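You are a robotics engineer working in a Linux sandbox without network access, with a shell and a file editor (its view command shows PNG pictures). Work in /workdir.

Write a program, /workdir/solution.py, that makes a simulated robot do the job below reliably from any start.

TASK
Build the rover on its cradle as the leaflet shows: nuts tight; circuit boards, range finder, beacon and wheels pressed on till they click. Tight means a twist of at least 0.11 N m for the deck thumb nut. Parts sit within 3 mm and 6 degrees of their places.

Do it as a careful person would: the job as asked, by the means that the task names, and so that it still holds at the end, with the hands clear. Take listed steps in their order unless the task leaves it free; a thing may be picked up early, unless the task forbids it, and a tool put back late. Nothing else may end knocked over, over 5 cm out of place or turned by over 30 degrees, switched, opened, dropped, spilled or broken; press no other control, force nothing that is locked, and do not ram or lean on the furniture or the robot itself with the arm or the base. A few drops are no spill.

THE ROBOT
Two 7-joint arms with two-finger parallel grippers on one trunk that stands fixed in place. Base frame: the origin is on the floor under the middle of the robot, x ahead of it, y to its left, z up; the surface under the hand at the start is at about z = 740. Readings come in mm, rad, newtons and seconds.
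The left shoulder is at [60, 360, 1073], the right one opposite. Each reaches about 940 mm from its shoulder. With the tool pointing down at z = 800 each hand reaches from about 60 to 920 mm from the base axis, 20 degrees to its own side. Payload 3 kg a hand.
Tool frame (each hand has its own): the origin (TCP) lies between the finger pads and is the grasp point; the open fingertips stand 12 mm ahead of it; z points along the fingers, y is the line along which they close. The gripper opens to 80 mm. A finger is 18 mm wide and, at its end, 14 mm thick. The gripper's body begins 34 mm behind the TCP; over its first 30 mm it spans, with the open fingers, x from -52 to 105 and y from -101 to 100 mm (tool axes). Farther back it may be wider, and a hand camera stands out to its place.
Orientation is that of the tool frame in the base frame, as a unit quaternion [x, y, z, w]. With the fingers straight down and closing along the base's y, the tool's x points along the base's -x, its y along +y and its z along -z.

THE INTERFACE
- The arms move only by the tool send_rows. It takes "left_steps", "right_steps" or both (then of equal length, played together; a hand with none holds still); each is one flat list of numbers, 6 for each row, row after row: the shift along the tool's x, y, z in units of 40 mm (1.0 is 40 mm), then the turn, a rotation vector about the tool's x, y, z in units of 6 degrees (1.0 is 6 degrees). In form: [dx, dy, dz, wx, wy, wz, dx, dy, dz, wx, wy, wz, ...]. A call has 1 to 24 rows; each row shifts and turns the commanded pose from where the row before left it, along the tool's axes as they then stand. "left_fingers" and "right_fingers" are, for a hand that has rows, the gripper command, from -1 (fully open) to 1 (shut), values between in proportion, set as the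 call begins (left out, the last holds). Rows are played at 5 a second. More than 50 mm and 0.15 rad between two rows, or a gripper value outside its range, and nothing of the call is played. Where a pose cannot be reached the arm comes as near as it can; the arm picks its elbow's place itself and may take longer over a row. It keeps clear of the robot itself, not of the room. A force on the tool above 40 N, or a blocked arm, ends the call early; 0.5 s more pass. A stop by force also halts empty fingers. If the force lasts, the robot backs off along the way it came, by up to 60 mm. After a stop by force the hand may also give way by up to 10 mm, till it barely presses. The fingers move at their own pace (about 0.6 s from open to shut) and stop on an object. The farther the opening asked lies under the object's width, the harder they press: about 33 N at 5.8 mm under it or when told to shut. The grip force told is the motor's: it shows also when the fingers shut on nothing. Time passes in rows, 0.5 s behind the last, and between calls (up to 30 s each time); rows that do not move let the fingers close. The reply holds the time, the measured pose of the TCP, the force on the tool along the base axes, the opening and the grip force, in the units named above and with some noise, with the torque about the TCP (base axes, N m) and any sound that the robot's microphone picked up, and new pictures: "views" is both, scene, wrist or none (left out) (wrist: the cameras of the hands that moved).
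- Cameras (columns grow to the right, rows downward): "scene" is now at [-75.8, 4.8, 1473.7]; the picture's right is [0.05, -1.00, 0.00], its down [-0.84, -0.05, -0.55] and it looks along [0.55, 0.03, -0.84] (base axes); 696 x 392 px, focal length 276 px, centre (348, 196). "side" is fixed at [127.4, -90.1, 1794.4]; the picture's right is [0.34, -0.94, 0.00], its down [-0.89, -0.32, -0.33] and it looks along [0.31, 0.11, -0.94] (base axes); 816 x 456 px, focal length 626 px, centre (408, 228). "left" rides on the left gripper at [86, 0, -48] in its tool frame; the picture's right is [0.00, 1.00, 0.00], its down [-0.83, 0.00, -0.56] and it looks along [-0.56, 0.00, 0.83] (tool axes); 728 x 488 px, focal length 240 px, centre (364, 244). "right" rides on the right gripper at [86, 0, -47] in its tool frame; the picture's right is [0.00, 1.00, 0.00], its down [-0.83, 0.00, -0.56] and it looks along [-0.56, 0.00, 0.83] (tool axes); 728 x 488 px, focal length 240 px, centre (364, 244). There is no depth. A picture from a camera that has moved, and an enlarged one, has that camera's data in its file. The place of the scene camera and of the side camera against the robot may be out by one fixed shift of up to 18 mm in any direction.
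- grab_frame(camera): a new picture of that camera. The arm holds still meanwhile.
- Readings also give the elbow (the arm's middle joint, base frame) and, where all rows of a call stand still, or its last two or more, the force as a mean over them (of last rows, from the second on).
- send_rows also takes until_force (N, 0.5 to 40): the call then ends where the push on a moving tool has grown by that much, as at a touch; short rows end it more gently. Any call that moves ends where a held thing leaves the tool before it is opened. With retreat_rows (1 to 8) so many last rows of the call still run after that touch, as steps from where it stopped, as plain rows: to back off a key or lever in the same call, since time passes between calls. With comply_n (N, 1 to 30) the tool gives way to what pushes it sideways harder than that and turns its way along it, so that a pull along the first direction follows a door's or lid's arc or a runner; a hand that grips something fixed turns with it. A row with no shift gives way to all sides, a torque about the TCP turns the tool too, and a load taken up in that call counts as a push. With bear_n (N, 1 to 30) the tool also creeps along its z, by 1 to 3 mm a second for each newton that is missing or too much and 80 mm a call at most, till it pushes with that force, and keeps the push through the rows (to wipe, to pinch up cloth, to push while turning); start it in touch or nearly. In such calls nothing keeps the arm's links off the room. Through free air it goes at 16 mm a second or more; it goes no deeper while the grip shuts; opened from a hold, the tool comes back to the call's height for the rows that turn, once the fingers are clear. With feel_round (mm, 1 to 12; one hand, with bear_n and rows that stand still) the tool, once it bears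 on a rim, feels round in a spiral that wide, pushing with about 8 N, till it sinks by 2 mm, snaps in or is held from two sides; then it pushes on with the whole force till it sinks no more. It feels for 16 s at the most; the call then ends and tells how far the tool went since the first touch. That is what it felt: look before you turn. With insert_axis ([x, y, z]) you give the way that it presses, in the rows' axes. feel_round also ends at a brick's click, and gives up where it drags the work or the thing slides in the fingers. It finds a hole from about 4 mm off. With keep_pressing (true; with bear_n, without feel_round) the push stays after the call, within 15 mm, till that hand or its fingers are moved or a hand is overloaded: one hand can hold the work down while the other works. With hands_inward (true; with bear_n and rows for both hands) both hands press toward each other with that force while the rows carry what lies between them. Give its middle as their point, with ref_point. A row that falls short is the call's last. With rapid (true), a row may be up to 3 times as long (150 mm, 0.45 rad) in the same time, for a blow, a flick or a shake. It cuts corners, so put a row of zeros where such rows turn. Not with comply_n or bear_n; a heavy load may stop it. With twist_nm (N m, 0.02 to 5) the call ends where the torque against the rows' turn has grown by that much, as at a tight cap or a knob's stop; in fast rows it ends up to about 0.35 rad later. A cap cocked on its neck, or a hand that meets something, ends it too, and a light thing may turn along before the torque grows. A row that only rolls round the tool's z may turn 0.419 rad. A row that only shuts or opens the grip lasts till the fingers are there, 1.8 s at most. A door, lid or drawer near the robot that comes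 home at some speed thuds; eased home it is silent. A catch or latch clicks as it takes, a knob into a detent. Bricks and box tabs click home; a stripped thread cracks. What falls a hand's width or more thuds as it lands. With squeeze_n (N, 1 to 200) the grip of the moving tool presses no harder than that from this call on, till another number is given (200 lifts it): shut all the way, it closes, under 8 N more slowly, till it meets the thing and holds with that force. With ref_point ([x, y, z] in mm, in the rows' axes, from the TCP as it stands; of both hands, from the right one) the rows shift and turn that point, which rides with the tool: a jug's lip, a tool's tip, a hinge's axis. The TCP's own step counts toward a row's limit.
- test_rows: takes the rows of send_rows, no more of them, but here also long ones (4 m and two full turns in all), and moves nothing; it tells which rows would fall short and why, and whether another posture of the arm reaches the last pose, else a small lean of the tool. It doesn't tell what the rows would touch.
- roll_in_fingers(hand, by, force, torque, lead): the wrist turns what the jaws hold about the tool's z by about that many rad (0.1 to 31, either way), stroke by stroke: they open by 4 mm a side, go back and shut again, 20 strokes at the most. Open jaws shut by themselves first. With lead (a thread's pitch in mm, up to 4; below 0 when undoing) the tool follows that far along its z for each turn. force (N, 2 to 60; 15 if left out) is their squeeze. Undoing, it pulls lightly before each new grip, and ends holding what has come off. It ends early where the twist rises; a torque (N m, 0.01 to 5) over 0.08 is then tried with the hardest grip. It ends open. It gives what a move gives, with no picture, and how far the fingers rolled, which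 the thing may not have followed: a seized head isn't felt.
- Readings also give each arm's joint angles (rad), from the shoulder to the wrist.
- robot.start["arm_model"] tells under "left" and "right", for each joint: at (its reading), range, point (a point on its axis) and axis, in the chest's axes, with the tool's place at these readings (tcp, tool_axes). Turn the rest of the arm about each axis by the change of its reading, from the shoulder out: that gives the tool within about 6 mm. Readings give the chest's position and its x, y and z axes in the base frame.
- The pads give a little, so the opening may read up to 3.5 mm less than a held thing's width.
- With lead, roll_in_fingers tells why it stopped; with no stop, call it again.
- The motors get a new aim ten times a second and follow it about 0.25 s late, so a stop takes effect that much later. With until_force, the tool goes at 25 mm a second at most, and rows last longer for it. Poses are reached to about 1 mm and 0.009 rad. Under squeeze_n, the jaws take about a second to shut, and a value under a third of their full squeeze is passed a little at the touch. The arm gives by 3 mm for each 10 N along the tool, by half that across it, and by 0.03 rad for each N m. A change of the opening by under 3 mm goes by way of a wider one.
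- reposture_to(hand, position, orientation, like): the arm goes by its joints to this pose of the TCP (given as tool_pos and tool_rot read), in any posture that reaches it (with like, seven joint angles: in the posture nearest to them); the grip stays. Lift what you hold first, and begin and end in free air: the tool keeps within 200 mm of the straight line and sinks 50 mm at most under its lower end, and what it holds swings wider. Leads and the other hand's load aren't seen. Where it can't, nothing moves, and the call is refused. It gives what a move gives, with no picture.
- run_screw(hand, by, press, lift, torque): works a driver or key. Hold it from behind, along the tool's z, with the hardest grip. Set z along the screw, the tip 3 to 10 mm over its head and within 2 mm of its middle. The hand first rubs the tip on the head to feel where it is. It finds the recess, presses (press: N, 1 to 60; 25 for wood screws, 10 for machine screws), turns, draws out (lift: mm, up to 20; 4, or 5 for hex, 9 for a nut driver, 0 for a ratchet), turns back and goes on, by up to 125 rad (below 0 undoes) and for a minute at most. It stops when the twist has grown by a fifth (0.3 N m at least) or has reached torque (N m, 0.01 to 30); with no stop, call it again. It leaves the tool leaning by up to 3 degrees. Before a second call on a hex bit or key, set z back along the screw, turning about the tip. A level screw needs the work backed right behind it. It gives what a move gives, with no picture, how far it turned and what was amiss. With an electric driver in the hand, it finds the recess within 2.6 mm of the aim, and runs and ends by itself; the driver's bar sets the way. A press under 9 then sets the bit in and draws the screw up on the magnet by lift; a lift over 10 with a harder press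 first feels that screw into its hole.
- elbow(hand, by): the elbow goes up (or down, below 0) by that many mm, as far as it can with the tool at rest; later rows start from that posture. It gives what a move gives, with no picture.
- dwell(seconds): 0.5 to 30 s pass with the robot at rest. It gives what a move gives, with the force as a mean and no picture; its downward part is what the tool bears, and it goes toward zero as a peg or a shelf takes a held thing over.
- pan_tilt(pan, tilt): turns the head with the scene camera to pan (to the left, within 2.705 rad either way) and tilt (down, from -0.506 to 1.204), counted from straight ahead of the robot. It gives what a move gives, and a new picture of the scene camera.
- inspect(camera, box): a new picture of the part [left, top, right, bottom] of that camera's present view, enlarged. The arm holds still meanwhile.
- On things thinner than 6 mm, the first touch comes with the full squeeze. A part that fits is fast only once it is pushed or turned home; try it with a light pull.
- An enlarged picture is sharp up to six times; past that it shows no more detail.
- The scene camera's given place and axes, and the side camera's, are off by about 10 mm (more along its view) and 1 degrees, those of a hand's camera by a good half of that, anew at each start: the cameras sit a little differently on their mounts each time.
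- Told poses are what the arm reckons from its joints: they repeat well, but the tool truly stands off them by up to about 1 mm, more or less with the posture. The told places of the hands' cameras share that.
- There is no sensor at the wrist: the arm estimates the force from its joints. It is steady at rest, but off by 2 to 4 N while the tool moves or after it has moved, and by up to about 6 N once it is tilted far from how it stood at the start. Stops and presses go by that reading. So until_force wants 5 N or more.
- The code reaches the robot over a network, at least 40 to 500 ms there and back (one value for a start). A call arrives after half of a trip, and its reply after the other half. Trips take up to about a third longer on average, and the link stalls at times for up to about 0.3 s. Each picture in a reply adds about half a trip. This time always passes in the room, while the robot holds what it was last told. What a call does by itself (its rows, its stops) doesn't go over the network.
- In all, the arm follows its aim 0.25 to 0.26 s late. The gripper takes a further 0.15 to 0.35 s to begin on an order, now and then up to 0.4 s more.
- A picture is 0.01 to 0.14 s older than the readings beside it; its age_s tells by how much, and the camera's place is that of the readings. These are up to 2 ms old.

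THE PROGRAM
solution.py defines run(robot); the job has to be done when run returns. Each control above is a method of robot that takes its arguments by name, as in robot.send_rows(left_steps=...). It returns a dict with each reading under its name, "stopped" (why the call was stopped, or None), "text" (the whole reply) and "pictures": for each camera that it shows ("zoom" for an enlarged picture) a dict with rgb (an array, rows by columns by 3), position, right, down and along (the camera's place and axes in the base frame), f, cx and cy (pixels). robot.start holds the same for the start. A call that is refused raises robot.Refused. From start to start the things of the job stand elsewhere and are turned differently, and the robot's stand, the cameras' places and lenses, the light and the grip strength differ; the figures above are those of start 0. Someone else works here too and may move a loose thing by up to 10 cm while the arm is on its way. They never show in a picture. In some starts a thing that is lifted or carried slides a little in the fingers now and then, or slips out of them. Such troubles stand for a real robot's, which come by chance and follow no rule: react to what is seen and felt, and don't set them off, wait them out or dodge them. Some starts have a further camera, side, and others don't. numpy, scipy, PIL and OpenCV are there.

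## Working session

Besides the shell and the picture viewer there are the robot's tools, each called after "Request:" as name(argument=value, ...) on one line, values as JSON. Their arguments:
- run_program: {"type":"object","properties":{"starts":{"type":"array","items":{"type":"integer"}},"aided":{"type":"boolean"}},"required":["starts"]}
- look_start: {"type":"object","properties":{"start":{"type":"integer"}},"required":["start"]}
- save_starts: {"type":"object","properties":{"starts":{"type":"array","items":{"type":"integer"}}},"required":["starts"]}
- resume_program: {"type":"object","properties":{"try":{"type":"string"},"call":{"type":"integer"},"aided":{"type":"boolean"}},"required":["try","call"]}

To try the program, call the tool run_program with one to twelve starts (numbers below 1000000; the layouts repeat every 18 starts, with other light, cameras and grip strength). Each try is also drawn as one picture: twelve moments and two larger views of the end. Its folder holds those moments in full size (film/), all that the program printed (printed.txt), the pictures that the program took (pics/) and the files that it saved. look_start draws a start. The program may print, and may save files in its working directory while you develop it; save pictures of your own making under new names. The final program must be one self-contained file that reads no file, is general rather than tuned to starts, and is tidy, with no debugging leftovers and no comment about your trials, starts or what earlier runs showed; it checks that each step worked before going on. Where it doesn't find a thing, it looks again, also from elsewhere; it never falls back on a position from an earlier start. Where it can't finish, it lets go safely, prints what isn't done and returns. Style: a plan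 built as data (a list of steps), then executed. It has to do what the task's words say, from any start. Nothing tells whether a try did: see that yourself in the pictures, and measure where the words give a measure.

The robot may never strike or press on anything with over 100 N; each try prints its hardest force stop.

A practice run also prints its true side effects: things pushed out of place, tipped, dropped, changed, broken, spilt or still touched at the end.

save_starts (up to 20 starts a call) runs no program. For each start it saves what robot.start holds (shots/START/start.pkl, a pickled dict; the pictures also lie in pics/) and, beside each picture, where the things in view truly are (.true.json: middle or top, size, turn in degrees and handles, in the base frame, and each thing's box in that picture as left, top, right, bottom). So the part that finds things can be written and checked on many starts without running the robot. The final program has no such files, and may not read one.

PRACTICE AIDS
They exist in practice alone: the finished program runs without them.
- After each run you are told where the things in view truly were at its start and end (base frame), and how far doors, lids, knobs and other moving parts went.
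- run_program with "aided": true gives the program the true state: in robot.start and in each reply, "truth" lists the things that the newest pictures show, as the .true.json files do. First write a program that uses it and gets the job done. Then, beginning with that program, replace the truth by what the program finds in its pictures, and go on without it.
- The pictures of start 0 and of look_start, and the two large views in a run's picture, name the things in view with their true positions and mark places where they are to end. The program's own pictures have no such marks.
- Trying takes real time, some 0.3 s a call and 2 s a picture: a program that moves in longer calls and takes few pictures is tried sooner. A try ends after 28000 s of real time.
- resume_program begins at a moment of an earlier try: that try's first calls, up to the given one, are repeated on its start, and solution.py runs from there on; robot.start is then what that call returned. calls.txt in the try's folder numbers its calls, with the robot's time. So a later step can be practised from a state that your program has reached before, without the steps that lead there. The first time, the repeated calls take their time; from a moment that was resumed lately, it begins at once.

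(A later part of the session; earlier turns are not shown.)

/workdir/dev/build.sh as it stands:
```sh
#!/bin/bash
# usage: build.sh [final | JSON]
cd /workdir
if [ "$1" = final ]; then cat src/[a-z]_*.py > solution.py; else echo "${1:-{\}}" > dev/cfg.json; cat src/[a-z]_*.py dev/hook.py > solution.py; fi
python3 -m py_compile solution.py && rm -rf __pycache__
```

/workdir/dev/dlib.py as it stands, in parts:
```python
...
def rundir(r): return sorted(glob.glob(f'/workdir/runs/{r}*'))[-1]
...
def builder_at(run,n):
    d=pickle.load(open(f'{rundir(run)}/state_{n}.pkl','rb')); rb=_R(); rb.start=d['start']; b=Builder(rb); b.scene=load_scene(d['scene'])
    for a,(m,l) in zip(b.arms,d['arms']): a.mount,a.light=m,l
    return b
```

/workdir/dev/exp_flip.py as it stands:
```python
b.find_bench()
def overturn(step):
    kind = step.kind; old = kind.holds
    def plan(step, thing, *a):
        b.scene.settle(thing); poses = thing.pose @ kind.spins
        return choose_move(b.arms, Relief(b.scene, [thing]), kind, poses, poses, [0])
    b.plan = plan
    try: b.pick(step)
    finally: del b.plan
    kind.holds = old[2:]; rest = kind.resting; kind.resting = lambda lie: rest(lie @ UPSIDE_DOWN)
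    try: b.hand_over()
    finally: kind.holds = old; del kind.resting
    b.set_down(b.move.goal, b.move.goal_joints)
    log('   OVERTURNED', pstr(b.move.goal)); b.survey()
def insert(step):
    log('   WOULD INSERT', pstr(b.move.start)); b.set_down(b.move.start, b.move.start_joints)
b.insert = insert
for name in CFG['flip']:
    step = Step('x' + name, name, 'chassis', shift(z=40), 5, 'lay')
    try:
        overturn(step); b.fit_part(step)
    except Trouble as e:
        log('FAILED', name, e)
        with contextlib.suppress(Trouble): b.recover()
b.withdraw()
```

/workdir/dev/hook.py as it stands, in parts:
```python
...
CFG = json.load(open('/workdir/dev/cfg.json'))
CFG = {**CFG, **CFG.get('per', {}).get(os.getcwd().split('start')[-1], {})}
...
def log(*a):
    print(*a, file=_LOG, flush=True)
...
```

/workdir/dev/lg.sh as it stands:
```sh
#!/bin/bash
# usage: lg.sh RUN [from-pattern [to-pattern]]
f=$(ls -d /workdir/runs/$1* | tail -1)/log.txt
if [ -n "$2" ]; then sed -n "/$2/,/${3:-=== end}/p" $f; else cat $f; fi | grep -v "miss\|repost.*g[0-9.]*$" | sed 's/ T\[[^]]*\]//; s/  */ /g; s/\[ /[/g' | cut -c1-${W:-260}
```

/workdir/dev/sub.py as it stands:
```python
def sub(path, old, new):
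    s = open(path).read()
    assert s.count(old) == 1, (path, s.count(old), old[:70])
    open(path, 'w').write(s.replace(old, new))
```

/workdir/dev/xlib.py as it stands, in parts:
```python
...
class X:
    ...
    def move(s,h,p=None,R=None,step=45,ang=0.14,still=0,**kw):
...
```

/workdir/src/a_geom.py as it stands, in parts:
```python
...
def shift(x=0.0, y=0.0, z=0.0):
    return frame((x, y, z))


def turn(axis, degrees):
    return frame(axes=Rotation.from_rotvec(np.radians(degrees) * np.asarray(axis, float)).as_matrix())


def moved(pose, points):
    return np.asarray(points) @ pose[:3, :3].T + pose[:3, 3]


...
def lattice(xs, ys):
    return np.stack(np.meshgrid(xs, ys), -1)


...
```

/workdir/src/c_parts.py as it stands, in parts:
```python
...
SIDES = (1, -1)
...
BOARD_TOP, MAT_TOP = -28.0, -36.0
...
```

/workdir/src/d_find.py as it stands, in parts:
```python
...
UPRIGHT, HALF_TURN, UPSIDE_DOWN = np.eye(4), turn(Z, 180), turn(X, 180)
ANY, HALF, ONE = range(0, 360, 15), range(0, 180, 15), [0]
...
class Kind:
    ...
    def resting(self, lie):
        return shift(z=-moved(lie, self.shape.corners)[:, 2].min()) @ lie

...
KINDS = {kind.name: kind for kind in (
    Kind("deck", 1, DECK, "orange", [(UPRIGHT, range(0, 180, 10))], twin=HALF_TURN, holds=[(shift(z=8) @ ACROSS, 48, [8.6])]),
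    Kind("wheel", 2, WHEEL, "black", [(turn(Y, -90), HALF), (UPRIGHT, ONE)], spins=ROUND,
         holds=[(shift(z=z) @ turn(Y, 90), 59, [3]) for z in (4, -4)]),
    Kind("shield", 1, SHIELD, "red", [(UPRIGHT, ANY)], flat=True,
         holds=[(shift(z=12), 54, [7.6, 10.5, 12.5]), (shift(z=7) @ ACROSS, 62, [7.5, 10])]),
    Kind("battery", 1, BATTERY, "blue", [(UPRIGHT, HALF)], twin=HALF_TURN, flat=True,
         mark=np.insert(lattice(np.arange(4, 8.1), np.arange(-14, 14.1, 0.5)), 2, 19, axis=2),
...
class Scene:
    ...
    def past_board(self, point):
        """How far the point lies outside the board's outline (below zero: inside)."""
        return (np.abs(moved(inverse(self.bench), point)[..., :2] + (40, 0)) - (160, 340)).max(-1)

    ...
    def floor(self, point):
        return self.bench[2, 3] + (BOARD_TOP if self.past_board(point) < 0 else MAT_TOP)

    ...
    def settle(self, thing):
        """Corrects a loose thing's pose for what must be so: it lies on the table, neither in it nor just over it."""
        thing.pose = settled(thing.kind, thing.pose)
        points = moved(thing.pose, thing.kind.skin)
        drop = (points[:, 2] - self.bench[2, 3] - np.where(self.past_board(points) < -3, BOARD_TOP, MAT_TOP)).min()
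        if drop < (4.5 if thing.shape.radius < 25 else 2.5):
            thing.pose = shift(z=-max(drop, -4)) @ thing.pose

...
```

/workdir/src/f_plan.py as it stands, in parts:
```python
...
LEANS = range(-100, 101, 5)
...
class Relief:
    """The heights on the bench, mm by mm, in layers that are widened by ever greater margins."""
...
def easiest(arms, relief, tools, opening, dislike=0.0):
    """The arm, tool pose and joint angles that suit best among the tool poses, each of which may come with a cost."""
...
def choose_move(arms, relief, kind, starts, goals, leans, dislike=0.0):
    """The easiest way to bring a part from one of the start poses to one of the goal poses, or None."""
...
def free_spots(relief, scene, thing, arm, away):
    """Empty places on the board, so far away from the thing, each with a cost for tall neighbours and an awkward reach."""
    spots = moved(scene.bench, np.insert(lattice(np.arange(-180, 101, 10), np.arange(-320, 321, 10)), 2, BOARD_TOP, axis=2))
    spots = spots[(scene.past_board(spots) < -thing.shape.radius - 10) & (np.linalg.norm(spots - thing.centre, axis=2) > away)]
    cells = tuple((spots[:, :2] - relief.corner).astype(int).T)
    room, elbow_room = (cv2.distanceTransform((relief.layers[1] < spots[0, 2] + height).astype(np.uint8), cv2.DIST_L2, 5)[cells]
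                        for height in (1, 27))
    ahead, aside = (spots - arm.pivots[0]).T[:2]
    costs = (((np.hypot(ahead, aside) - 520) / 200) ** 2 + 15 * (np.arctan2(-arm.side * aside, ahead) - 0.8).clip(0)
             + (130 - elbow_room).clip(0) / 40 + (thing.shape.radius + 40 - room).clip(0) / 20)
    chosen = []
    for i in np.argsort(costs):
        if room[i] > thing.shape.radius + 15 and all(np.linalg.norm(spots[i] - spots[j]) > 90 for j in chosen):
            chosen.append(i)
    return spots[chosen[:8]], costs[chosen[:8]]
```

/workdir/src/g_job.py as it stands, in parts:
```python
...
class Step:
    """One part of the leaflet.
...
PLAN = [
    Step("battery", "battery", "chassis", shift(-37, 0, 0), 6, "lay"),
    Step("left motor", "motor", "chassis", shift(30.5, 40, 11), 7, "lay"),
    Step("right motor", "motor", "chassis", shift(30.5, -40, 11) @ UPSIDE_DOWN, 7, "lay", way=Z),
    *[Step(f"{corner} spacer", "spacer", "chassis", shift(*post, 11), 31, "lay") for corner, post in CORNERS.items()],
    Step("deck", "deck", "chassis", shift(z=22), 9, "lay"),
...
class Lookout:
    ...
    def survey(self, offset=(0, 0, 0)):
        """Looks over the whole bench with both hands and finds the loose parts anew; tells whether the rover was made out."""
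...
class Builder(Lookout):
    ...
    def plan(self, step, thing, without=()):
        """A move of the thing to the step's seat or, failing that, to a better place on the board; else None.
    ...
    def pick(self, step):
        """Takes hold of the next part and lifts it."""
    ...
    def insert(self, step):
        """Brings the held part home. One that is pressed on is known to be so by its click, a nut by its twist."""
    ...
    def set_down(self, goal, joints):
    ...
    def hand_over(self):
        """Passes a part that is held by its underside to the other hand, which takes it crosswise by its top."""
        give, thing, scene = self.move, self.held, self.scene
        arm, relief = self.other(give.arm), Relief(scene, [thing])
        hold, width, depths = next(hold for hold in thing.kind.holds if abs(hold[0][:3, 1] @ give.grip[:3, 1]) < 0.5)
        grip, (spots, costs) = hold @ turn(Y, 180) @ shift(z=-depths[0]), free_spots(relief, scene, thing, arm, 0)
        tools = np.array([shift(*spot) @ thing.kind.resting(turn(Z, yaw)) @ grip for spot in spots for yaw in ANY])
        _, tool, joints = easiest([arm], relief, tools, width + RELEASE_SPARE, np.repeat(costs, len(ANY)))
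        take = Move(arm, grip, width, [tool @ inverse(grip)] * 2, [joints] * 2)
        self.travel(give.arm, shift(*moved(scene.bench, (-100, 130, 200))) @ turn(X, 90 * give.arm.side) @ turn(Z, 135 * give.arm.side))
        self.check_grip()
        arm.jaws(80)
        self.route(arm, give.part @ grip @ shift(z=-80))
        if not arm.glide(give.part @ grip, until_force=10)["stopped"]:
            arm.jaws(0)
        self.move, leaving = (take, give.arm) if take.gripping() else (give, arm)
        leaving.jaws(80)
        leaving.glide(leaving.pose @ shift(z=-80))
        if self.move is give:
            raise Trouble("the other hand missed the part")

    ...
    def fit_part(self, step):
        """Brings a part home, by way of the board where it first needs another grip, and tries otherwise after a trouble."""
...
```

Request:
run_program(starts=[231,236])

```text
start 231: the program ran to its end; ended at 68 s after 34 calls; force stops 0; side effects: rover battery is still touched; picture: runs/025_start231/film.png
truly, at the start (base frame, mm): gear motor middle [531.0, 156.0, 759.0], turned 91.0 degrees; gear motor middle [532.0, -155.0, 759.0], turned 90.0 degrees; battery pack middle [497.0, -388.0, 749.0], turned -171.0 degrees; deck spacer middle [389.0, 327.0, 759.0], turned 47.0 degrees; deck spacer middle [474.0, 259.0, 759.0], turned 134.0 degrees; deck spacer middle [646.0, 77.0, 759.0], turned -180.0 degrees; deck spacer middle [689.0, 107.0, 759.0], turned 161.0 degrees; rover deck middle [590.0, 262.0, 764.0], turned -90.0 degrees; deck thumb nut middle [553.0, -79.0, 754.0], turned 11.0 degrees; deck thumb nut middle [442.0, -100.0, 754.0], turned 114.0 degrees; deck thumb nut middle [610.0, -102.0, 754.0], turned 104.0 degrees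; deck thumb nut middle [611.0, -194.0, 754.0], turned 95.0 degrees; rover controller middle [386.0, -226.0, 757.0], turned 10.0 degrees; motor shield middle [569.0, -261.0, 757.0], turned -131.0 degrees; range finder middle [358.0, -12.0, 749.0], turned -124.0 degrees; rover beacon middle [499.0, -206.0, 765.0], turned 52.0 degrees
truly, at the end (base frame, mm): gear motor middle [531.0, 156.0, 759.0], turned 91.0 degrees; gear motor middle [532.0, -155.0, 759.0], turned 90.0 degrees; battery pack middle [498.0, -388.0, 809.0], turned -171.0 degrees; deck spacer middle [389.0, 327.0, 759.0], turned 47.0 degrees; deck spacer middle [474.0, 259.0, 759.0], turned 134.0 degrees; deck spacer middle [646.0, 77.0, 759.0], turned -180.0 degrees; deck spacer middle [689.0, 107.0, 759.0], turned 161.0 degrees; rover deck middle [590.0, 262.0, 764.0], turned -90.0 degrees; deck thumb nut middle [553.0, -79.0, 754.0], turned 11.0 degrees; deck thumb nut middle [442.0, -100.0, 754.0], turned 114.0 degrees; deck thumb nut middle [610.0, -102.0, 754.0], turned 104.0 degrees; deck thumb nut middle [611.0, -194.0, 754.0], turned 95.0 degrees; rover controller middle [386.0, -226.0, 757.0], turned 10.0 degrees; motor shield middle [569.0, -261.0, 757.0], turned -131.0 degrees; range finder middle [358.0, -12.0, 749.0], turned -124.0 degrees; rover beacon middle [499.0, -206.0, 765.0], turned 52.0 degrees
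EXC IndexError('index 2 is out of bounds for axis 0 with size 0') call 34

start 236: the program ran to its end; ended at 107 s after 57 calls; force stops 0; side effects: none; picture: runs/025_start236/film.png
truly, at the start (base frame, mm): gear motor middle [581.0, 6.0, 759.0], turned 78.0 degrees; gear motor middle [581.0, -306.0, 759.0], turned 102.0 degrees; battery pack middle [757.0, -468.0, 756.0], turned 146.0 degrees; deck spacer middle [684.0, 235.0, 751.0], turned -134.0 degrees; deck spacer middle [407.0, -180.0, 751.0], turned -4.0 degrees; deck spacer middle [552.0, -260.0, 759.0], turned -118.0 degrees; deck spacer middle [400.0, -2.0, 751.0], turned -156.0 degrees; rover deck middle [640.0, 112.0, 764.0], turned -90.0 degrees; deck thumb nut middle [535.0, -398.0, 754.0], turned 115.0 degrees; deck thumb nut middle [403.0, -97.0, 746.0], turned -98.0 degrees; deck thumb nut middle [432.0, -426.0, 754.0], turned -174.0 degrees; deck thumb nut middle [589.0, -401.0, 754.0], turned 166.0 degrees; rover controller middle [487.0, -561.0, 749.0], turned -139.0 degrees; motor shield middle [649.0, -505.0, 753.0], turned 79.0 degrees; range finder middle [505.0, 87.0, 757.0], turned -146.0 degrees; rover beacon middle [432.0, -244.0, 765.0], turned 0.0 degrees
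truly, at the end (base frame, mm): gear motor middle [582.0, 6.0, 759.0], turned 78.0 degrees; gear motor middle [581.0, -306.0, 759.0], turned 102.0 degrees; battery pack middle [757.0, -468.0, 756.0], turned 146.0 degrees; deck spacer middle [684.0, 235.0, 751.0], turned -134.0 degrees; deck spacer middle [407.0, -180.0, 751.0], turned -4.0 degrees; deck spacer middle [552.0, -260.0, 759.0], turned -118.0 degrees; deck spacer middle [400.0, -2.0, 751.0], turned -156.0 degrees; rover deck middle [640.0, 112.0, 764.0], turned -90.0 degrees; deck thumb nut middle [535.0, -398.0, 754.0], turned 115.0 degrees; deck thumb nut middle [403.0, -97.0, 746.0], turned -98.0 degrees; deck thumb nut middle [432.0, -426.0, 754.0], turned -174.0 degrees; deck thumb nut middle [589.0, -401.0, 754.0], turned 166.0 degrees; rover controller middle [487.0, -561.0, 749.0], turned -139.0 degrees; motor shield middle [649.0, -505.0, 753.0], turned 79.0 degrees; range finder middle [505.0, 87.0, 757.0], turned -146.0 degrees; rover beacon middle [432.0, -244.0, 765.0], turned 0.0 degrees
34 the grip missed; 44 the grip missed; 54 the grip missed;
```

```bash
cd /workdir; grep -h "TROUBLE\|OVERT\|WOULD\|FAILED\|Error\|REFUSED\|===" runs/025*/log.txt | cut -c1-200 | head -50
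```

```text
IndexError: index 2 is out of bounds for axis 0 with size 0
=== end real 74s cpu 21s
   !! TROUBLE the grip missed
FAILED battery the grip missed
   !! TROUBLE the grip missed
FAILED controller the grip missed
   !! TROUBLE the grip missed
FAILED shield the grip missed
=== end real 114s cpu 26s
```

```bash
cd /workdir; W=220 dev/lg.sh 025_start236 '^#25 ' '^#46 ' | head -40
```

```text
(no output)
```

```bash
cd /workdir; W=220 dev/lg.sh 025_start236 | grep -v "spot" | sed -n 8,45p
```

```text
#19 28s repost l -> [399.9, 399.9, 1180.2] F[2.1, 2.2, -1.0] w80.0 g0.2 q[-0.1 -0.69 -0.01 2.43 -0.01 1.4 -0.55]
#20 32s repost r -> [608.7, -432.6, 1059.3] F[-0.5, -1.2, 0.8] w79.6 g0.0 q[-0.23 0.07 -0.01 2.01 0.37 1.17 1.17]
 rover v[14, 21] s=0.51 d=[-8.09 -7.52 14.18] [0. 0. -0.5] at [629.5 -150.11 777.21] [0. 0. -0.1]
#26 60s repost r -> [430.9, -242.3, 879.8] F[0.8, -2.0, 0.3] w79.6 g0.1 q[0.27 -0.08 0.04 2.77 0.01 0.45 -1.29]
#27 62s send_r r 1 {'right_fingers': -0.12} -> [430.9, -242.3, 879.9] F[0.6, -1.6, -0.4] w44.7 g0.1 q[0.27 -0.08 0.04 2.77 0.01 0.45 -1.29]
#29 64s send_r r 3 -> [431.5, -244.1, 809.7] F[-0.1, -1.3, -0.9] w44.7 g0.2 q[0.27 0.16 0.03 2.74 -0.01 0.24 -1.33]
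 refit beacon v[28, 30] s=0.61 d=[0.03 -0.08 -1.24] [1.3 0. -1.9]
#31 66s send_r r 1 -> [432.6, -244.4, 790.7] F[0.4, -1.6, 0.8] w44.7 g0.0 q[0.28 0.24 0.02 2.73 -0.03 0.17 -1.31]
#32 68s send_r r 1 {'until_force': 8} -> [432.0, -243.8, 768.0] F[1.2, -1.0, 0.0] w44.7 g0.2 q[0.28 0.32 0.01 2.71 -0.04 0.11 -1.3 ]
#33 70s send_r r 1 {'right_fingers': 1.0} -> [432.0, -243.9, 768.1] F[0.9, -1.0, -0.1] w20.6 g29.0 q[0.28 0.32 0.01 2.71 -0.04 0.11 -1.3 ]
#34 71s send_r r 1 {'right_fingers': -0.12} -> [432.0, -243.9, 768.1] F[0.6, -1.2, -0.1] w44.5 g0.1 q[0.28 0.32 0.01 2.71 -0.04 0.11 -1.3 ]
#35 73s send_r r 4 -> [431.5, -243.8, 866.8] F[-0.6, -1.5, -0.8] w44.5 g0.1 q[0.25 -0.04 0.05 2.77 0. 0.41 -1.34]
#36 74s repost r -> [432.6, -244.1, 873.4] F[-0.5, -1.8, -0.2] w44.5 g0.2 q[0.25 -0.06 0.05 2.76 0.01 0.43 -1.34]
#37 76s send_r r 1 {'right_fingers': -0.92} -> [432.6, -244.0, 873.4] F[-0.3, -1.5, -0.2] w76.6 g0.0 q[0.25 -0.06 0.05 2.76 0. 0.43 -1.34]
#39 79s send_r r 3 -> [432.0, -243.7, 803.4] F[0.3, -0.7, -0.8] w76.6 g0.0 q[0.25 0.19 0.04 2.74 -0.04 0.22 -1.31]
 refit beacon v[38, 40] s=0.59 d=[-0.07 0.1 -2.07] [1.1 0.2 -2.3]
#41 81s send_r r 1 -> [431.8, -243.6, 783.3] F[0.2, -1.4, 0.1] w76.6 g0.1 q[0.28 0.26 0.02 2.73 0.02 0.15 -1.36]
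#42 82s send_r r 1 {'until_force': 8} -> [432.5, -243.7, 761.0] F[1.1, -1.5, -0.4] w76.6 g0.1 q[0.3 0.34 -0. 2.7 0. 0.1 -1.35]
#43 84s send_r r 1 {'right_fingers': 1.0} -> [432.6, -243.6, 761.2] F[0.6, -1.8, 0.6] w20.8 g29.3 q[0.3 0.34 -0. 2.7 -0. 0.1 -1.35]
#44 86s send_r r 1 {'right_fingers': -0.92} -> [432.6, -243.6, 761.2] F[0.4, -1.9, 0.2] w77.5 g0.0 q[0.3 0.34 -0. 2.7 -0. 0.1 -1.35]
#45 88s send_r r 5 -> [432.1, -243.8, 867.1] F[-0.2, -2.2, -2.1] w77.5 g0.1 q[0.29 -0.04 0.01 2.76 0. 0.42 -1.35]
#46 89s repost r -> [432.3, -243.7, 873.6] F[1.4, -1.2, 0.1] w77.5 g0.1 q[0.29 -0.06 0.01 2.76 0. 0.45 -1.35]
#47 91s send_r r 1 {'right_fingers': -0.73} -> [432.3, -243.7, 873.5] F[1.0, -1.3, 0.1] w69.5 g0.0 q[0.29 -0.06 0.01 2.76 0. 0.45 -1.35]
#49 93s send_r r 3 -> [432.9, -243.7, 804.3] F[0.6, -2.1, 0.3] w69.5 g0.0 q[0.29 0.19 0.01 2.74 -0.01 0.21 -1.3 ]
 refit beacon v[48, 50] s=0.54 d=[0.06 -0.39 -0.67] [1.4 -0.2 0.7]
#51 95s send_r r 1 -> [433.4, -244.5, 784.2] F[0.3, -2.1, 0.2] w69.5 g0.1 q[0.3 0.26 -0. 2.73 -0.02 0.15 -1.29]
#52 97s send_r r 1 {'until_force': 8} -> [432.4, -244.3, 763.2] F[-0.4, -1.2, 0.6] w69.5 g0.1 q[0.3 0.34 -0. 2.71 -0.03 0.09 -1.28]
#53 99s send_r r 1 {'right_fingers': 1.0} -> [432.9, -244.6, 763.1] F[-0.2, -2.0, 0.4] w20.7 g29.1 q[0.29 0.34 0.01 2.71 -0.02 0.1 -1.29]
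#54 102s send_r r 1 {'right_fingers': -0.73} -> [432.9, -244.6, 763.2] F[-0.2, -1.6, 0.1] w69.5 g0.1 q[0.29 0.34 0.01 2.71 -0.02 0.1 -1.29]
#55 103s send_r r 5 -> [431.8, -245.2, 867.3] F[0.7, -1.6, -0.9] w69.5 g0.0 q[0.27 -0.04 0.03 2.76 0. 0.42 -1.31]
#56 106s repost r -> [399.9, -400.3, 1180.7] F[-1.1, -2.7, 1.4] w69.5 g0.2 q[-0.1 -0.69 -0.02 2.43 -0.01 1.4 -0.54]
#57 107s repost l -> [400.1, 399.9, 1180.2] F[0.3, 0.4, 0.2] w80.0 g0.0 q[-0.1 -0.69 -0.01 2.43 -0.01 1.4 -0.55]
=== end real 114s cpu 26s
```

```bash
cd /workdir; python3 - <<'E'
exec(open('dev/sub.py').read())
sub('src/f_plan.py', '''    """Empty places on the board, so far away from the thing, each with a cost for tall neighbours and an awkward reach."""
    spots = moved(scene.bench, np.insert(lattice(np.arange(-180, 101, 10), np.arange(-320, 321, 10)), 2, BOARD_TOP, axis=2))
    spots = spots[(scene.past_board(spots) < -thing.shape.radius - 10) & (np.linalg.norm(spots - thing.centre, axis=2) > away)]
    cells = tuple((spots[:, :2] - relief.corner).astype(int).T)
    room, elbow_room = (cv2.distanceTransform((relief.layers[1] < spots[0, 2] + height).astype(np.uint8), cv2.DIST_L2, 5)[cells]
                        for height in (1, 27))
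''', '''    """Empty places on the board or beside it, so far away from the thing, each with a cost for tall neighbours and an awkward reach."""
    spots = moved(scene.bench, np.insert(lattice(np.arange(-180, 101, 10), np.arange(-450, 451, 10)), 2, BOARD_TOP, axis=2))
    spots = spots[(np.abs(scene.past_board(spots)) > thing.shape.radius + 10) & (np.linalg.norm(spots - thing.centre, axis=2) > away)]
    spots[:, 2], board = scene.floor(spots), scene.bench[2, 3] + BOARD_TOP
    cells = tuple((spots[:, :2] - relief.corner).astype(int).T)
    room, elbow_room = (cv2.distanceTransform((relief.layers[1] < board + height).astype(np.uint8), cv2.DIST_L2, 5)[cells]
                        for height in (1, 27))
''')
sub('src/f_plan.py', '''(thing.shape.radius + 40 - room).clip(0) / 20)''', '''(thing.shape.radius + 40 - room).clip(0) / 20 + (spots[:, 2] < board - 1))''')
sub('src/f_plan.py', '''        if room[i] > thing.shape.radius + 15 and all(np.linalg.norm(spots[i] - spots[j]) > 90 for j in chosen):
            chosen.append(i)
    return spots[chosen[:8]], costs[chosen[:8]]''', '''        if len(chosen) < 8 and room[i] > thing.shape.radius + 15 and all(np.linalg.norm(spots[i] - spots[j]) > 90 for j in chosen):
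            chosen.append(i)
    return spots[chosen], costs[chosen]''')
sub('src/d_find.py', '''(BOARD_TOP if self.past_board(point) < 0 else MAT_TOP)''', '''np.where(self.past_board(point) < 0, BOARD_TOP, MAT_TOP)''')
sub('src/g_job.py', '''        tools = np.array([shift(*spot) @ thing.kind.resting(turn(Z, yaw)) @ grip for spot in spots for yaw in ANY])
''', '''        tools = np.reshape([shift(*spot) @ thing.kind.resting(turn(Z, yaw)) @ grip for spot in spots for yaw in ANY], (-1, 4, 4))
''')
sub('dev/exp_flip.py', '''        b.scene.settle(thing); poses''', '''        if thing.kind is not kind: return None
        b.scene.settle(thing); poses''')
E
cat > dev/t5.py <<'E'
exec(open('/workdir/dev/dlib.py').read())
np.set_printoptions(precision=2, suppress=True, linewidth=200)
def pstr(T): return f"{T[:3,3]} {Rotation.from_matrix(T[:3,:3]).as_euler('xyz',degrees=True).round(1)}"
b=builder_at('021_start187',333)
try: easiest(b.arms[:1],Relief(b.scene),np.zeros((0,4,4)),30,np.zeros(0))
except Trouble as e: print('trouble',e)
# battery on its side: can the planner right it?
K=KINDS['battery']; K.slack=[turn(Y,s*18) for s in SIDES]
for run in ('021_start181','021_start183','021_start186','021_start189'):
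    n=min(int(f.split('_')[-1][:-4]) for f in glob.glob(rundir(run)+'/state_*'))
    b=builder_at(run,n); t=[t for t in b.scene.loose if t.kind is K][0]; c=t.centre
    for yaw in (0,45,90,135):
        t.pose=shift(*c[:2],b.scene.floor(c))@K.resting(turn(Z,yaw)@turn(Y,90)); t0=time.time()
        m=b.plan(PLAN[0],t)
        print(run,yaw,m and (m.arm.name,m.direct,m.width,pstr(m.start@m.grip),pstr(m.goal@m.grip),pstr(m.goal)),round(time.time()-t0,1))
E
python3 dev/t5.py
```

```text
trouble a place is out of reach
021_start181 0 ('right', False, np.int64(70), '[ 680.9  -255.78  775.58] [180.  25. 180.]', '[ 581.24 -329.8   771.57] [ 180.  -47. -180.]', '[ 573.59 -329.8   773.11] [180.  18. 180.]') 0.4
021_start181 45 ('right', False, np.int64(70), '[ 680.09 -254.77  774.93] [-180.   35. -123.]', '[ 579.48 -335.95  766.14] [180. -55.  90.]', '[ 579.48 -329.8   768.84] [180.   0.  90.]') 0.4
021_start181 90 ('right', False, np.int64(70), '[ 677.07 -253.08  774.93] [-180.   35.  -90.]', '[ 579.48 -335.95  766.14] [180. -55.  90.]', '[ 579.48 -329.8   768.84] [180.   0.  90.]') 0.2
021_start181 135 ('left', False, np.int64(70), '[ 664.12 -242.83  777.8 ] [180.  35. 135.]', '[ 540.5  -239.79  768.1 ] [180. -55.  -0.]', '[ 549.51 -239.79  749.79] [0. 0. 0.]') 0.3
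021_start183 0 ('right', False, np.int64(70), '[ 733.37 -380.93  770.28] [180.  20.   0.]', '[ 594.98 -279.57  772.38] [180. -52. 180.]', '[ 590.02 -279.57  754.2 ] [  0.  18. 180.]') 0.3
021_start183 45 ('right', False, np.int64(70), '[ 730.55 -367.98  768.96] [-180.  -35. -135.]', '[ 590.02 -282.48  774.4 ] [180.  37. -90.]', '[ 590.02 -279.57  754.2 ] [-0. 18. 90.]') 0.4
021_start183 90 ('right', False, np.int64(70), '[ 717.61 -363.46  766.46] [-180.  -40.  -90.]', '[ 590.82 -279.57  772.82] [180.  32.  -0.]', '[ 590.02 -279.57  754.2 ] [  0.  18. 180.]') 0.5
021_start183 135 ('right', False, np.int64(70), '[ 706.46 -369.78  770.28] [180.  20. 135.]', '[ 594.98 -279.57  772.38] [180. -52. 180.]', '[ 590.02 -279.57  754.2 ] [  0.  18. 180.]') 0.5
021_start186 0 ('right', False, np.int64(70), '[ 718.54 -373.12  765.64] [180.  25. 180.]', '[ 501.64 -330.61  769.62] [ 180.  -47. -180.]', '[ 493.99 -330.61  771.16] [180.  18. 180.]') 0.3
021_start186 45 ('right', False, np.int64(70), '[ 717.42 -370.41  769.64] [-180.   25. -135.]', '[ 501.64 -330.61  769.62] [ 180.  -47. -180.]', '[ 493.99 -330.61  771.16] [180.  18. 180.]') 0.3
021_start186 90 ('right', False, np.int64(70), '[ 714.71 -370.94  768.59] [180. -40.  90.]', '[ 500.06 -330.79  770.87] [-180.   32.  -45.]', '[ 495.72 -326.45  771.16] [180.  18. 135.]') 0.3
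021_start186 135 ('right', False, np.int64(70), '[ 701.32 -362.06  769.35] [180. -40. -33.]', '[ 500.44 -331.18  771.71] [180.  32. -45.]', '[ 499.88 -330.61  753.09] [  0.  18. 135.]') 0.6
021_start189 0 ('right', False, np.int64(70), '[ 635.74 -283.95  776.36] [180.  25.   0.]', '[ 505.25 -279.27  771.56] [180. -47. 180.]', '[ 500.92 -279.27  752.65] [  0.  18. 180.]') 0.3
021_start189 45 ('right', False, np.int64(70), '[ 621.8  -281.25  773.19] [-180.   25. -135.]', '[ 502.16 -280.52  769.17] [180. -47. 135.]', '[ 496.75 -275.11  770.72] [180.  18. 135.]') 0.5
021_start189 90 ('left', False, np.int64(70), '[ 619.1  -267.7   773.75] [180.  30.  90.]', '[ 498.94 -279.27  770.37] [180. -42.   0.]', '[ 500.92 -279.27  752.65] [ 0. 18.  0.]') 0.4
021_start189 135 ('right', False, np.int64(70), '[ 616.8  -281.66  772.89] [180.  30. -45.]', '[ 502.21 -279.27  769.63] [ 180.  -42. -180.]', '[ 495.03 -279.27  770.72] [180.  18. 180.]') 0.4
```

```bash
cd /workdir; python3 - <<'E'
exec(open('dev/sub.py').read())
sub('src/d_find.py', '''[(UPRIGHT, HALF)], twin=HALF_TURN, flat=True,''', '''[(UPRIGHT, HALF), (turn(Y, 90), ANY)], twin=HALF_TURN, flat=True, slack=[turn(Y, 18)],''')
sub('dev/exp_flip.py', '''for name in CFG['flip']:
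    step = Step('x' + name, name, 'chassis', shift(z=40), 5, 'lay')
    try:
        overturn(step); b.fit_part(step)''', '''def onside(step):
    kind = step.kind
    def plan(step, thing, *a):
        if thing.kind is not kind: return None
        b.scene.settle(thing); relief = Relief(b.scene, [thing])
        spots, costs = free_spots(relief, b.scene, thing, b.arms[1], 0)
        goals = np.array([shift(*s) @ kind.resting(turn(Z, y) @ turn(Y, t)) for s in spots for y in range(0, 360, 45) for t in (80, -80)])
        return choose_move(b.arms, relief, kind, thing.pose @ kind.spins, goals, LEANS, np.repeat(costs, 16))
    b.plan = plan
    try: b.pick(step)
    finally: del b.plan
    b.set_down(b.move.goal, b.move.goal_joints); log('   OVERTURNED side', pstr(b.move.goal)); b.survey()
for name in CFG['flip']:
    step = Step('x' + name, name.split('_')[0], 'chassis', shift(z=40), 5, 'lay')
    try:
        (onside if '_' in name else overturn)(step); b.fit_part(step)''')
E
dev/build.sh '{"exp":"exp_flip.py","flip":["battery","controller","shield","battery_side"],"joints":1}'
```

```text
(no output)
```

Request:
run_program(starts=[231,235])

```text
start 231: the program ran to its end; ended at 328 s after 149 calls; force stops 0; side effects: rover shield is still touched; picture: runs/026_start231/film.png
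truly, at the start (base frame, mm): gear motor middle [531.0, 156.0, 759.0], turned 91.0 degrees; gear motor middle [532.0, -155.0, 759.0], turned 90.0 degrees; battery pack middle [497.0, -388.0, 749.0], turned -171.0 degrees; deck spacer middle [389.0, 327.0, 759.0], turned 47.0 degrees; deck spacer middle [474.0, 259.0, 759.0], turned 134.0 degrees; deck spacer middle [646.0, 77.0, 759.0], turned -180.0 degrees; deck spacer middle [689.0, 107.0, 759.0], turned 161.0 degrees; rover deck middle [590.0, 262.0, 764.0], turned -90.0 degrees; deck thumb nut middle [553.0, -79.0, 754.0], turned 11.0 degrees; deck thumb nut middle [442.0, -100.0, 754.0], turned 114.0 degrees; deck thumb nut middle [610.0, -102.0, 754.0], turned 104.0 degrees; deck thumb nut middle [611.0, -194.0, 754.0], turned 95.0 degrees; rover controller middle [386.0, -226.0, 757.0], turned 10.0 degrees; motor shield middle [569.0, -261.0, 757.0], turned -131.0 degrees; range finder middle [358.0, -12.0, 749.0], turned -124.0 degrees; rover beacon middle [499.0, -206.0, 765.0], turned 52.0 degrees
truly, at the end (base frame, mm): gear motor middle [531.0, 156.0, 759.0], turned 86.0 degrees; gear motor middle [532.0, -155.0, 759.0], turned 94.0 degrees; battery pack middle [401.0, 400.0, 749.0], turned 65.0 degrees; deck spacer middle [389.0, 327.0, 759.0], turned 47.0 degrees; deck spacer middle [474.0, 259.0, 759.0], turned 134.0 degrees; deck spacer middle [646.0, 77.0, 759.0], turned -180.0 degrees; deck spacer middle [689.0, 107.0, 759.0], turned 161.0 degrees; rover deck middle [590.0, 262.0, 764.0], turned -90.0 degrees; deck thumb nut middle [553.0, -79.0, 754.0], turned 11.0 degrees; deck thumb nut middle [442.0, -100.0, 754.0], turned 114.0 degrees; deck thumb nut middle [610.0, -102.0, 754.0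], turned 104.0 degrees; deck thumb nut middle [611.0, -194.0, 754.0], turned 95.0 degrees; rover controller middle [568.0, -440.0, 749.0], turned 165.0 degrees; motor shield middle [401.0, 400.0, 1170.0], turned 155.0 degrees; range finder middle [358.0, -12.0, 749.0], turned -124.0 degrees; rover beacon middle [499.0, -206.0, 765.0], turned 52.0 degrees
44 as refused: it found no way there; nothing moved; 45 as refused: it found no way there; nothing moved; 144 as refused: it found no way there; nothing moved; 145 as refused: it found no way there; nothing moved; 146 as refused: it found no way there; nothing moved; 148 the part is not where it was;

start 235: the program ran to its end; ended at 482 s after 232 calls; force stops 0; side effects: none; picture: runs/026_start235/film.png
truly, at the start (base frame, mm): gear motor middle [631.0, 106.0, 759.0], turned 88.0 degrees; gear motor middle [632.0, -205.0, 759.0], turned 92.0 degrees; battery pack middle [677.0, -257.0, 757.0], turned 5.0 degrees; deck spacer middle [488.0, 329.0, 751.0], turned 58.0 degrees; deck spacer middle [544.0, 101.0, 759.0], turned 86.0 degrees; deck spacer middle [812.0, 8.0, 751.0], turned -31.0 degrees; deck spacer middle [463.0, -101.0, 751.0], turned 118.0 degrees; rover deck middle [690.0, 212.0, 764.0], turned -90.0 degrees; deck thumb nut middle [633.0, -428.0, 746.0], turned -167.0 degrees; deck thumb nut middle [747.0, -260.0, 754.0], turned -85.0 degrees; deck thumb nut middle [482.0, -210.0, 754.0], turned 129.0 degrees; deck thumb nut middle [483.0, -285.0, 754.0], turned -24.0 degrees; rover controller middle [552.0, -465.0, 749.0], turned -81.0 degrees; motor shield middle [533.0, -95.0, 759.0], turned 179.0 degrees; range finder middle [586.0, 43.0, 769.0], turned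 95.0 degrees; rover beacon middle [553.0, 210.0, 765.0], turned 86.0 degrees
truly, at the end (base frame, mm): gear motor middle [631.0, 106.0, 759.0], turned 96.0 degrees; gear motor middle [632.0, -205.0, 759.0], turned 84.0 degrees; battery pack middle [550.0, -239.0, 757.0], turned -1.0 degrees; deck spacer middle [488.0, 329.0, 751.0], turned 58.0 degrees; deck spacer middle [544.0, 101.0, 759.0], turned 86.0 degrees; deck spacer middle [812.0, 8.0, 751.0], turned -31.0 degrees; deck spacer middle [463.0, -101.0, 751.0], turned 118.0 degrees; rover deck middle [690.0, 212.0, 764.0], turned -90.0 degrees; deck thumb nut middle [633.0, -428.0, 746.0], turned -167.0 degrees; deck thumb nut middle [747.0, -260.0, 754.0], turned -85.0 degrees; deck thumb nut middle [482.0, -210.0, 754.0], turned 129.0 degrees; deck thumb nut middle [483.0, -285.0, 754.0], turned -24.0 degrees; rover controller middle [691.0, -330.0, 757.0], turned -75.0 degrees; motor shield middle [533.0, -95.0, 759.0], turned 179.0 degrees; range finder middle [586.0, 43.0, 769.0], turned 95.0 degrees; rover beacon middle [553.0, 210.0, 765.0], turned 86.0 degrees
30 the part has moved; 124 tool; the commanded pose is now the measured one;
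```

```bash
cd /workdir; grep -h "TROUBLE\|OVERT\|WOULD\|FAILED\|Error\|REFUSED\|===" runs/026*/log.txt | cut -c1-200 | head -60
```

```text
   !! TROUBLE reposture_to was refused: it found no way there; nothing moved
#44 reposture_to REFUSED reposture_to was refused: it found no way there; nothing moved
FAILED battery reposture_to was refused: it found no way there; nothing moved
   !! TROUBLE reposture_to was refused: it found no way there; nothing moved
#45 reposture_to REFUSED reposture_to was refused: it found no way there; nothing moved
   OVERTURNED [519.59 430.6  758.87] [180.   0. -60.]
=== xcontroller after call 86 real 230s cpu 44s
   WOULD INSERT [ 569.16 -440.62  739.91] [   0.     0.  -104.8]
   !! TROUBLE reposture_to was refused: it found no way there; nothing moved
#144 reposture_to REFUSED reposture_to was refused: it found no way there; nothing moved
FAILED shield reposture_to was refused: it found no way there; nothing moved
   !! TROUBLE reposture_to was refused: it found no way there; nothing moved
#145 reposture_to REFUSED reposture_to was refused: it found no way there; nothing moved
   !! TROUBLE reposture_to was refused: it found no way there; nothing moved
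#146 reposture_to REFUSED reposture_to was refused: it found no way there; nothing moved
FAILED battery_side reposture_to was refused: it found no way there; nothing moved
   !! TROUBLE the part is not where it was
=== end real 408s cpu 56s
   !! TROUBLE the part has moved
FAILED battery the part has moved
   OVERTURNED [580.55 360.61 758.76] [180.   0.   0.]
=== xcontroller after call 71 real 191s cpu 51s
   WOULD INSERT [ 690.09 -329.26  748.03] [ 0.   0.  14.8]
   !! TROUBLE stopped (right hand): the held thing left the tool; the commanded pose is now the measured one
FAILED shield stopped (right hand): the held thing left the tool; the commanded pose is now the measured one
   OVERTURNED side [ 570.48 -329.84  766.84] [-0. 80. 45.]
=== xbattery_side after call 157 real 411s cpu 88s
   WOULD INSERT [ 550.77 -239.8   747.42] [ 0.   0.  89.6]
=== end real 621s cpu 103s
```

```bash
cd /workdir; sed -n '/^#33 /,/^#47 /p' runs/026_start231/log.txt | grep -v miss | sed 's/ T\[[^]]*\]//; s/  */ /g; s/\[ /[/g' | cut -c1-210; echo ....; sed -n '/^#58 /,/^#120 /p' runs/026_start231/log.txt | grep -v "miss\|spot \(deck\|wheel\|motor\|nut\|spacer\|beacon\|finder\)" | sed 's/ T\[[^]]*\]//; s/  */ /g; s/\[ /[/g' | cut -c1-230 | head -60
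```

```text
#33 68s send_r r 1 {'right_fingers': 1.0} -> [496.6, -388.3, 759.9] F[-0.7, -3.7, -0.5] w37.5 g36.5 q[-0.06 0.41 -0.01 2.56 -0.01 0.17 -0.22]
#34 70s send_r r 3 -> [496.2, -388.1, 819.8] F[0.0, -2.3, -0.8] w37.5 g36.0 q[-0.06 0.21 -0.01 2.6 -0.01 0.33 -0.22]
#35 72s repost r -> [496.4, -388.2, 869.5] F[0.1, -1.8, -2.1] w37.5 g36.0 q[-0.06 0.07 -0.01 2.61 -0.01 0.46 -0.22]
#36 76s repost r -> [479.7, 130.5, 976.9] F[1.1, -5.2, -0.3] w37.5 g35.8 q[0.62 0.39 0.02 2.18 2.13 1.23 -0.31]
 refit battery v[37] s=0.70 d=[0.15 0.41 -0.03] [0.3 0.4 -0.1]
 refit battery v[37] s=0.71 d=[0.16 0.42 -0.03] [0.4 0.4 -0.1]
#38 80s repost l -> [480.2, 231.7, 976.6] F[0.1, -0.1, 1.6] w79.7 g0.1 q[-0.17 0.21 -0.03 2.47 1.38 1.66 1.24]
#39 84s send_r l 4 {'until_force': 10} -> [480.8, 151.2, 976.9] F[1.2, 0.7, 1.0] w79.7 g0.2 q[-0.07 0.2 0.07 2.5 1.57 1.55 1.24]
#40 87s send_r l 1 {'left_fingers': 1.0} -> [481.0, 151.3, 976.6] F[1.5, 0.0, 1.2] w69.4 g35.7 q[-0.07 0.2 0.07 2.5 1.57 1.56 1.24]
#41 89s send_r r 1 {'right_fingers': -1.0} -> [479.9, 130.2, 976.9] F[0.8, -5.1, 1.5] w79.9 g0.1 q[0.62 0.39 0.02 2.18 2.13 1.23 -0.31]
#42 90s send_r r 4 -> [479.1, 50.7, 977.2] F[2.3, -3.9, -0.1] w79.9 g0.0 q[0.53 0.3 -0.04 2.33 2.01 1.34 -0.32]
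#43 94s repost r -> [400.2, -400.1, 1180.3] F[0.4, -0.4, -1.2] w79.9 g0.0 q[-0.11 -0.69 -0.01 2.43 -0. 1.41 -0.55]
 !! TROUBLE reposture_to was refused: it found no way there; nothing moved
#44 reposture_to REFUSED reposture_to was refused: it found no way there; nothing moved
FAILED battery reposture_to was refused: it found no way there; nothing moved
 !! TROUBLE reposture_to was refused: it found no way there; nothing moved
#45 reposture_to REFUSED reposture_to was refused: it found no way there; nothing moved
#46 101s repost l -> [400.4, 399.9, 1179.6] F[-0.4, -0.5, -0.5] w69.4 g35.0 q[-0.1 -0.69 -0.02 2.43 -0.01 1.41 -0.54]
#47 103s repost r -> [385.8, -227.8, 872.7] F[-0.9, -1.0, 1.0] w79.9 g0.1 q[0.33 -0.15 0.06 2.88 0.03 0.42 -1.38]
....
```

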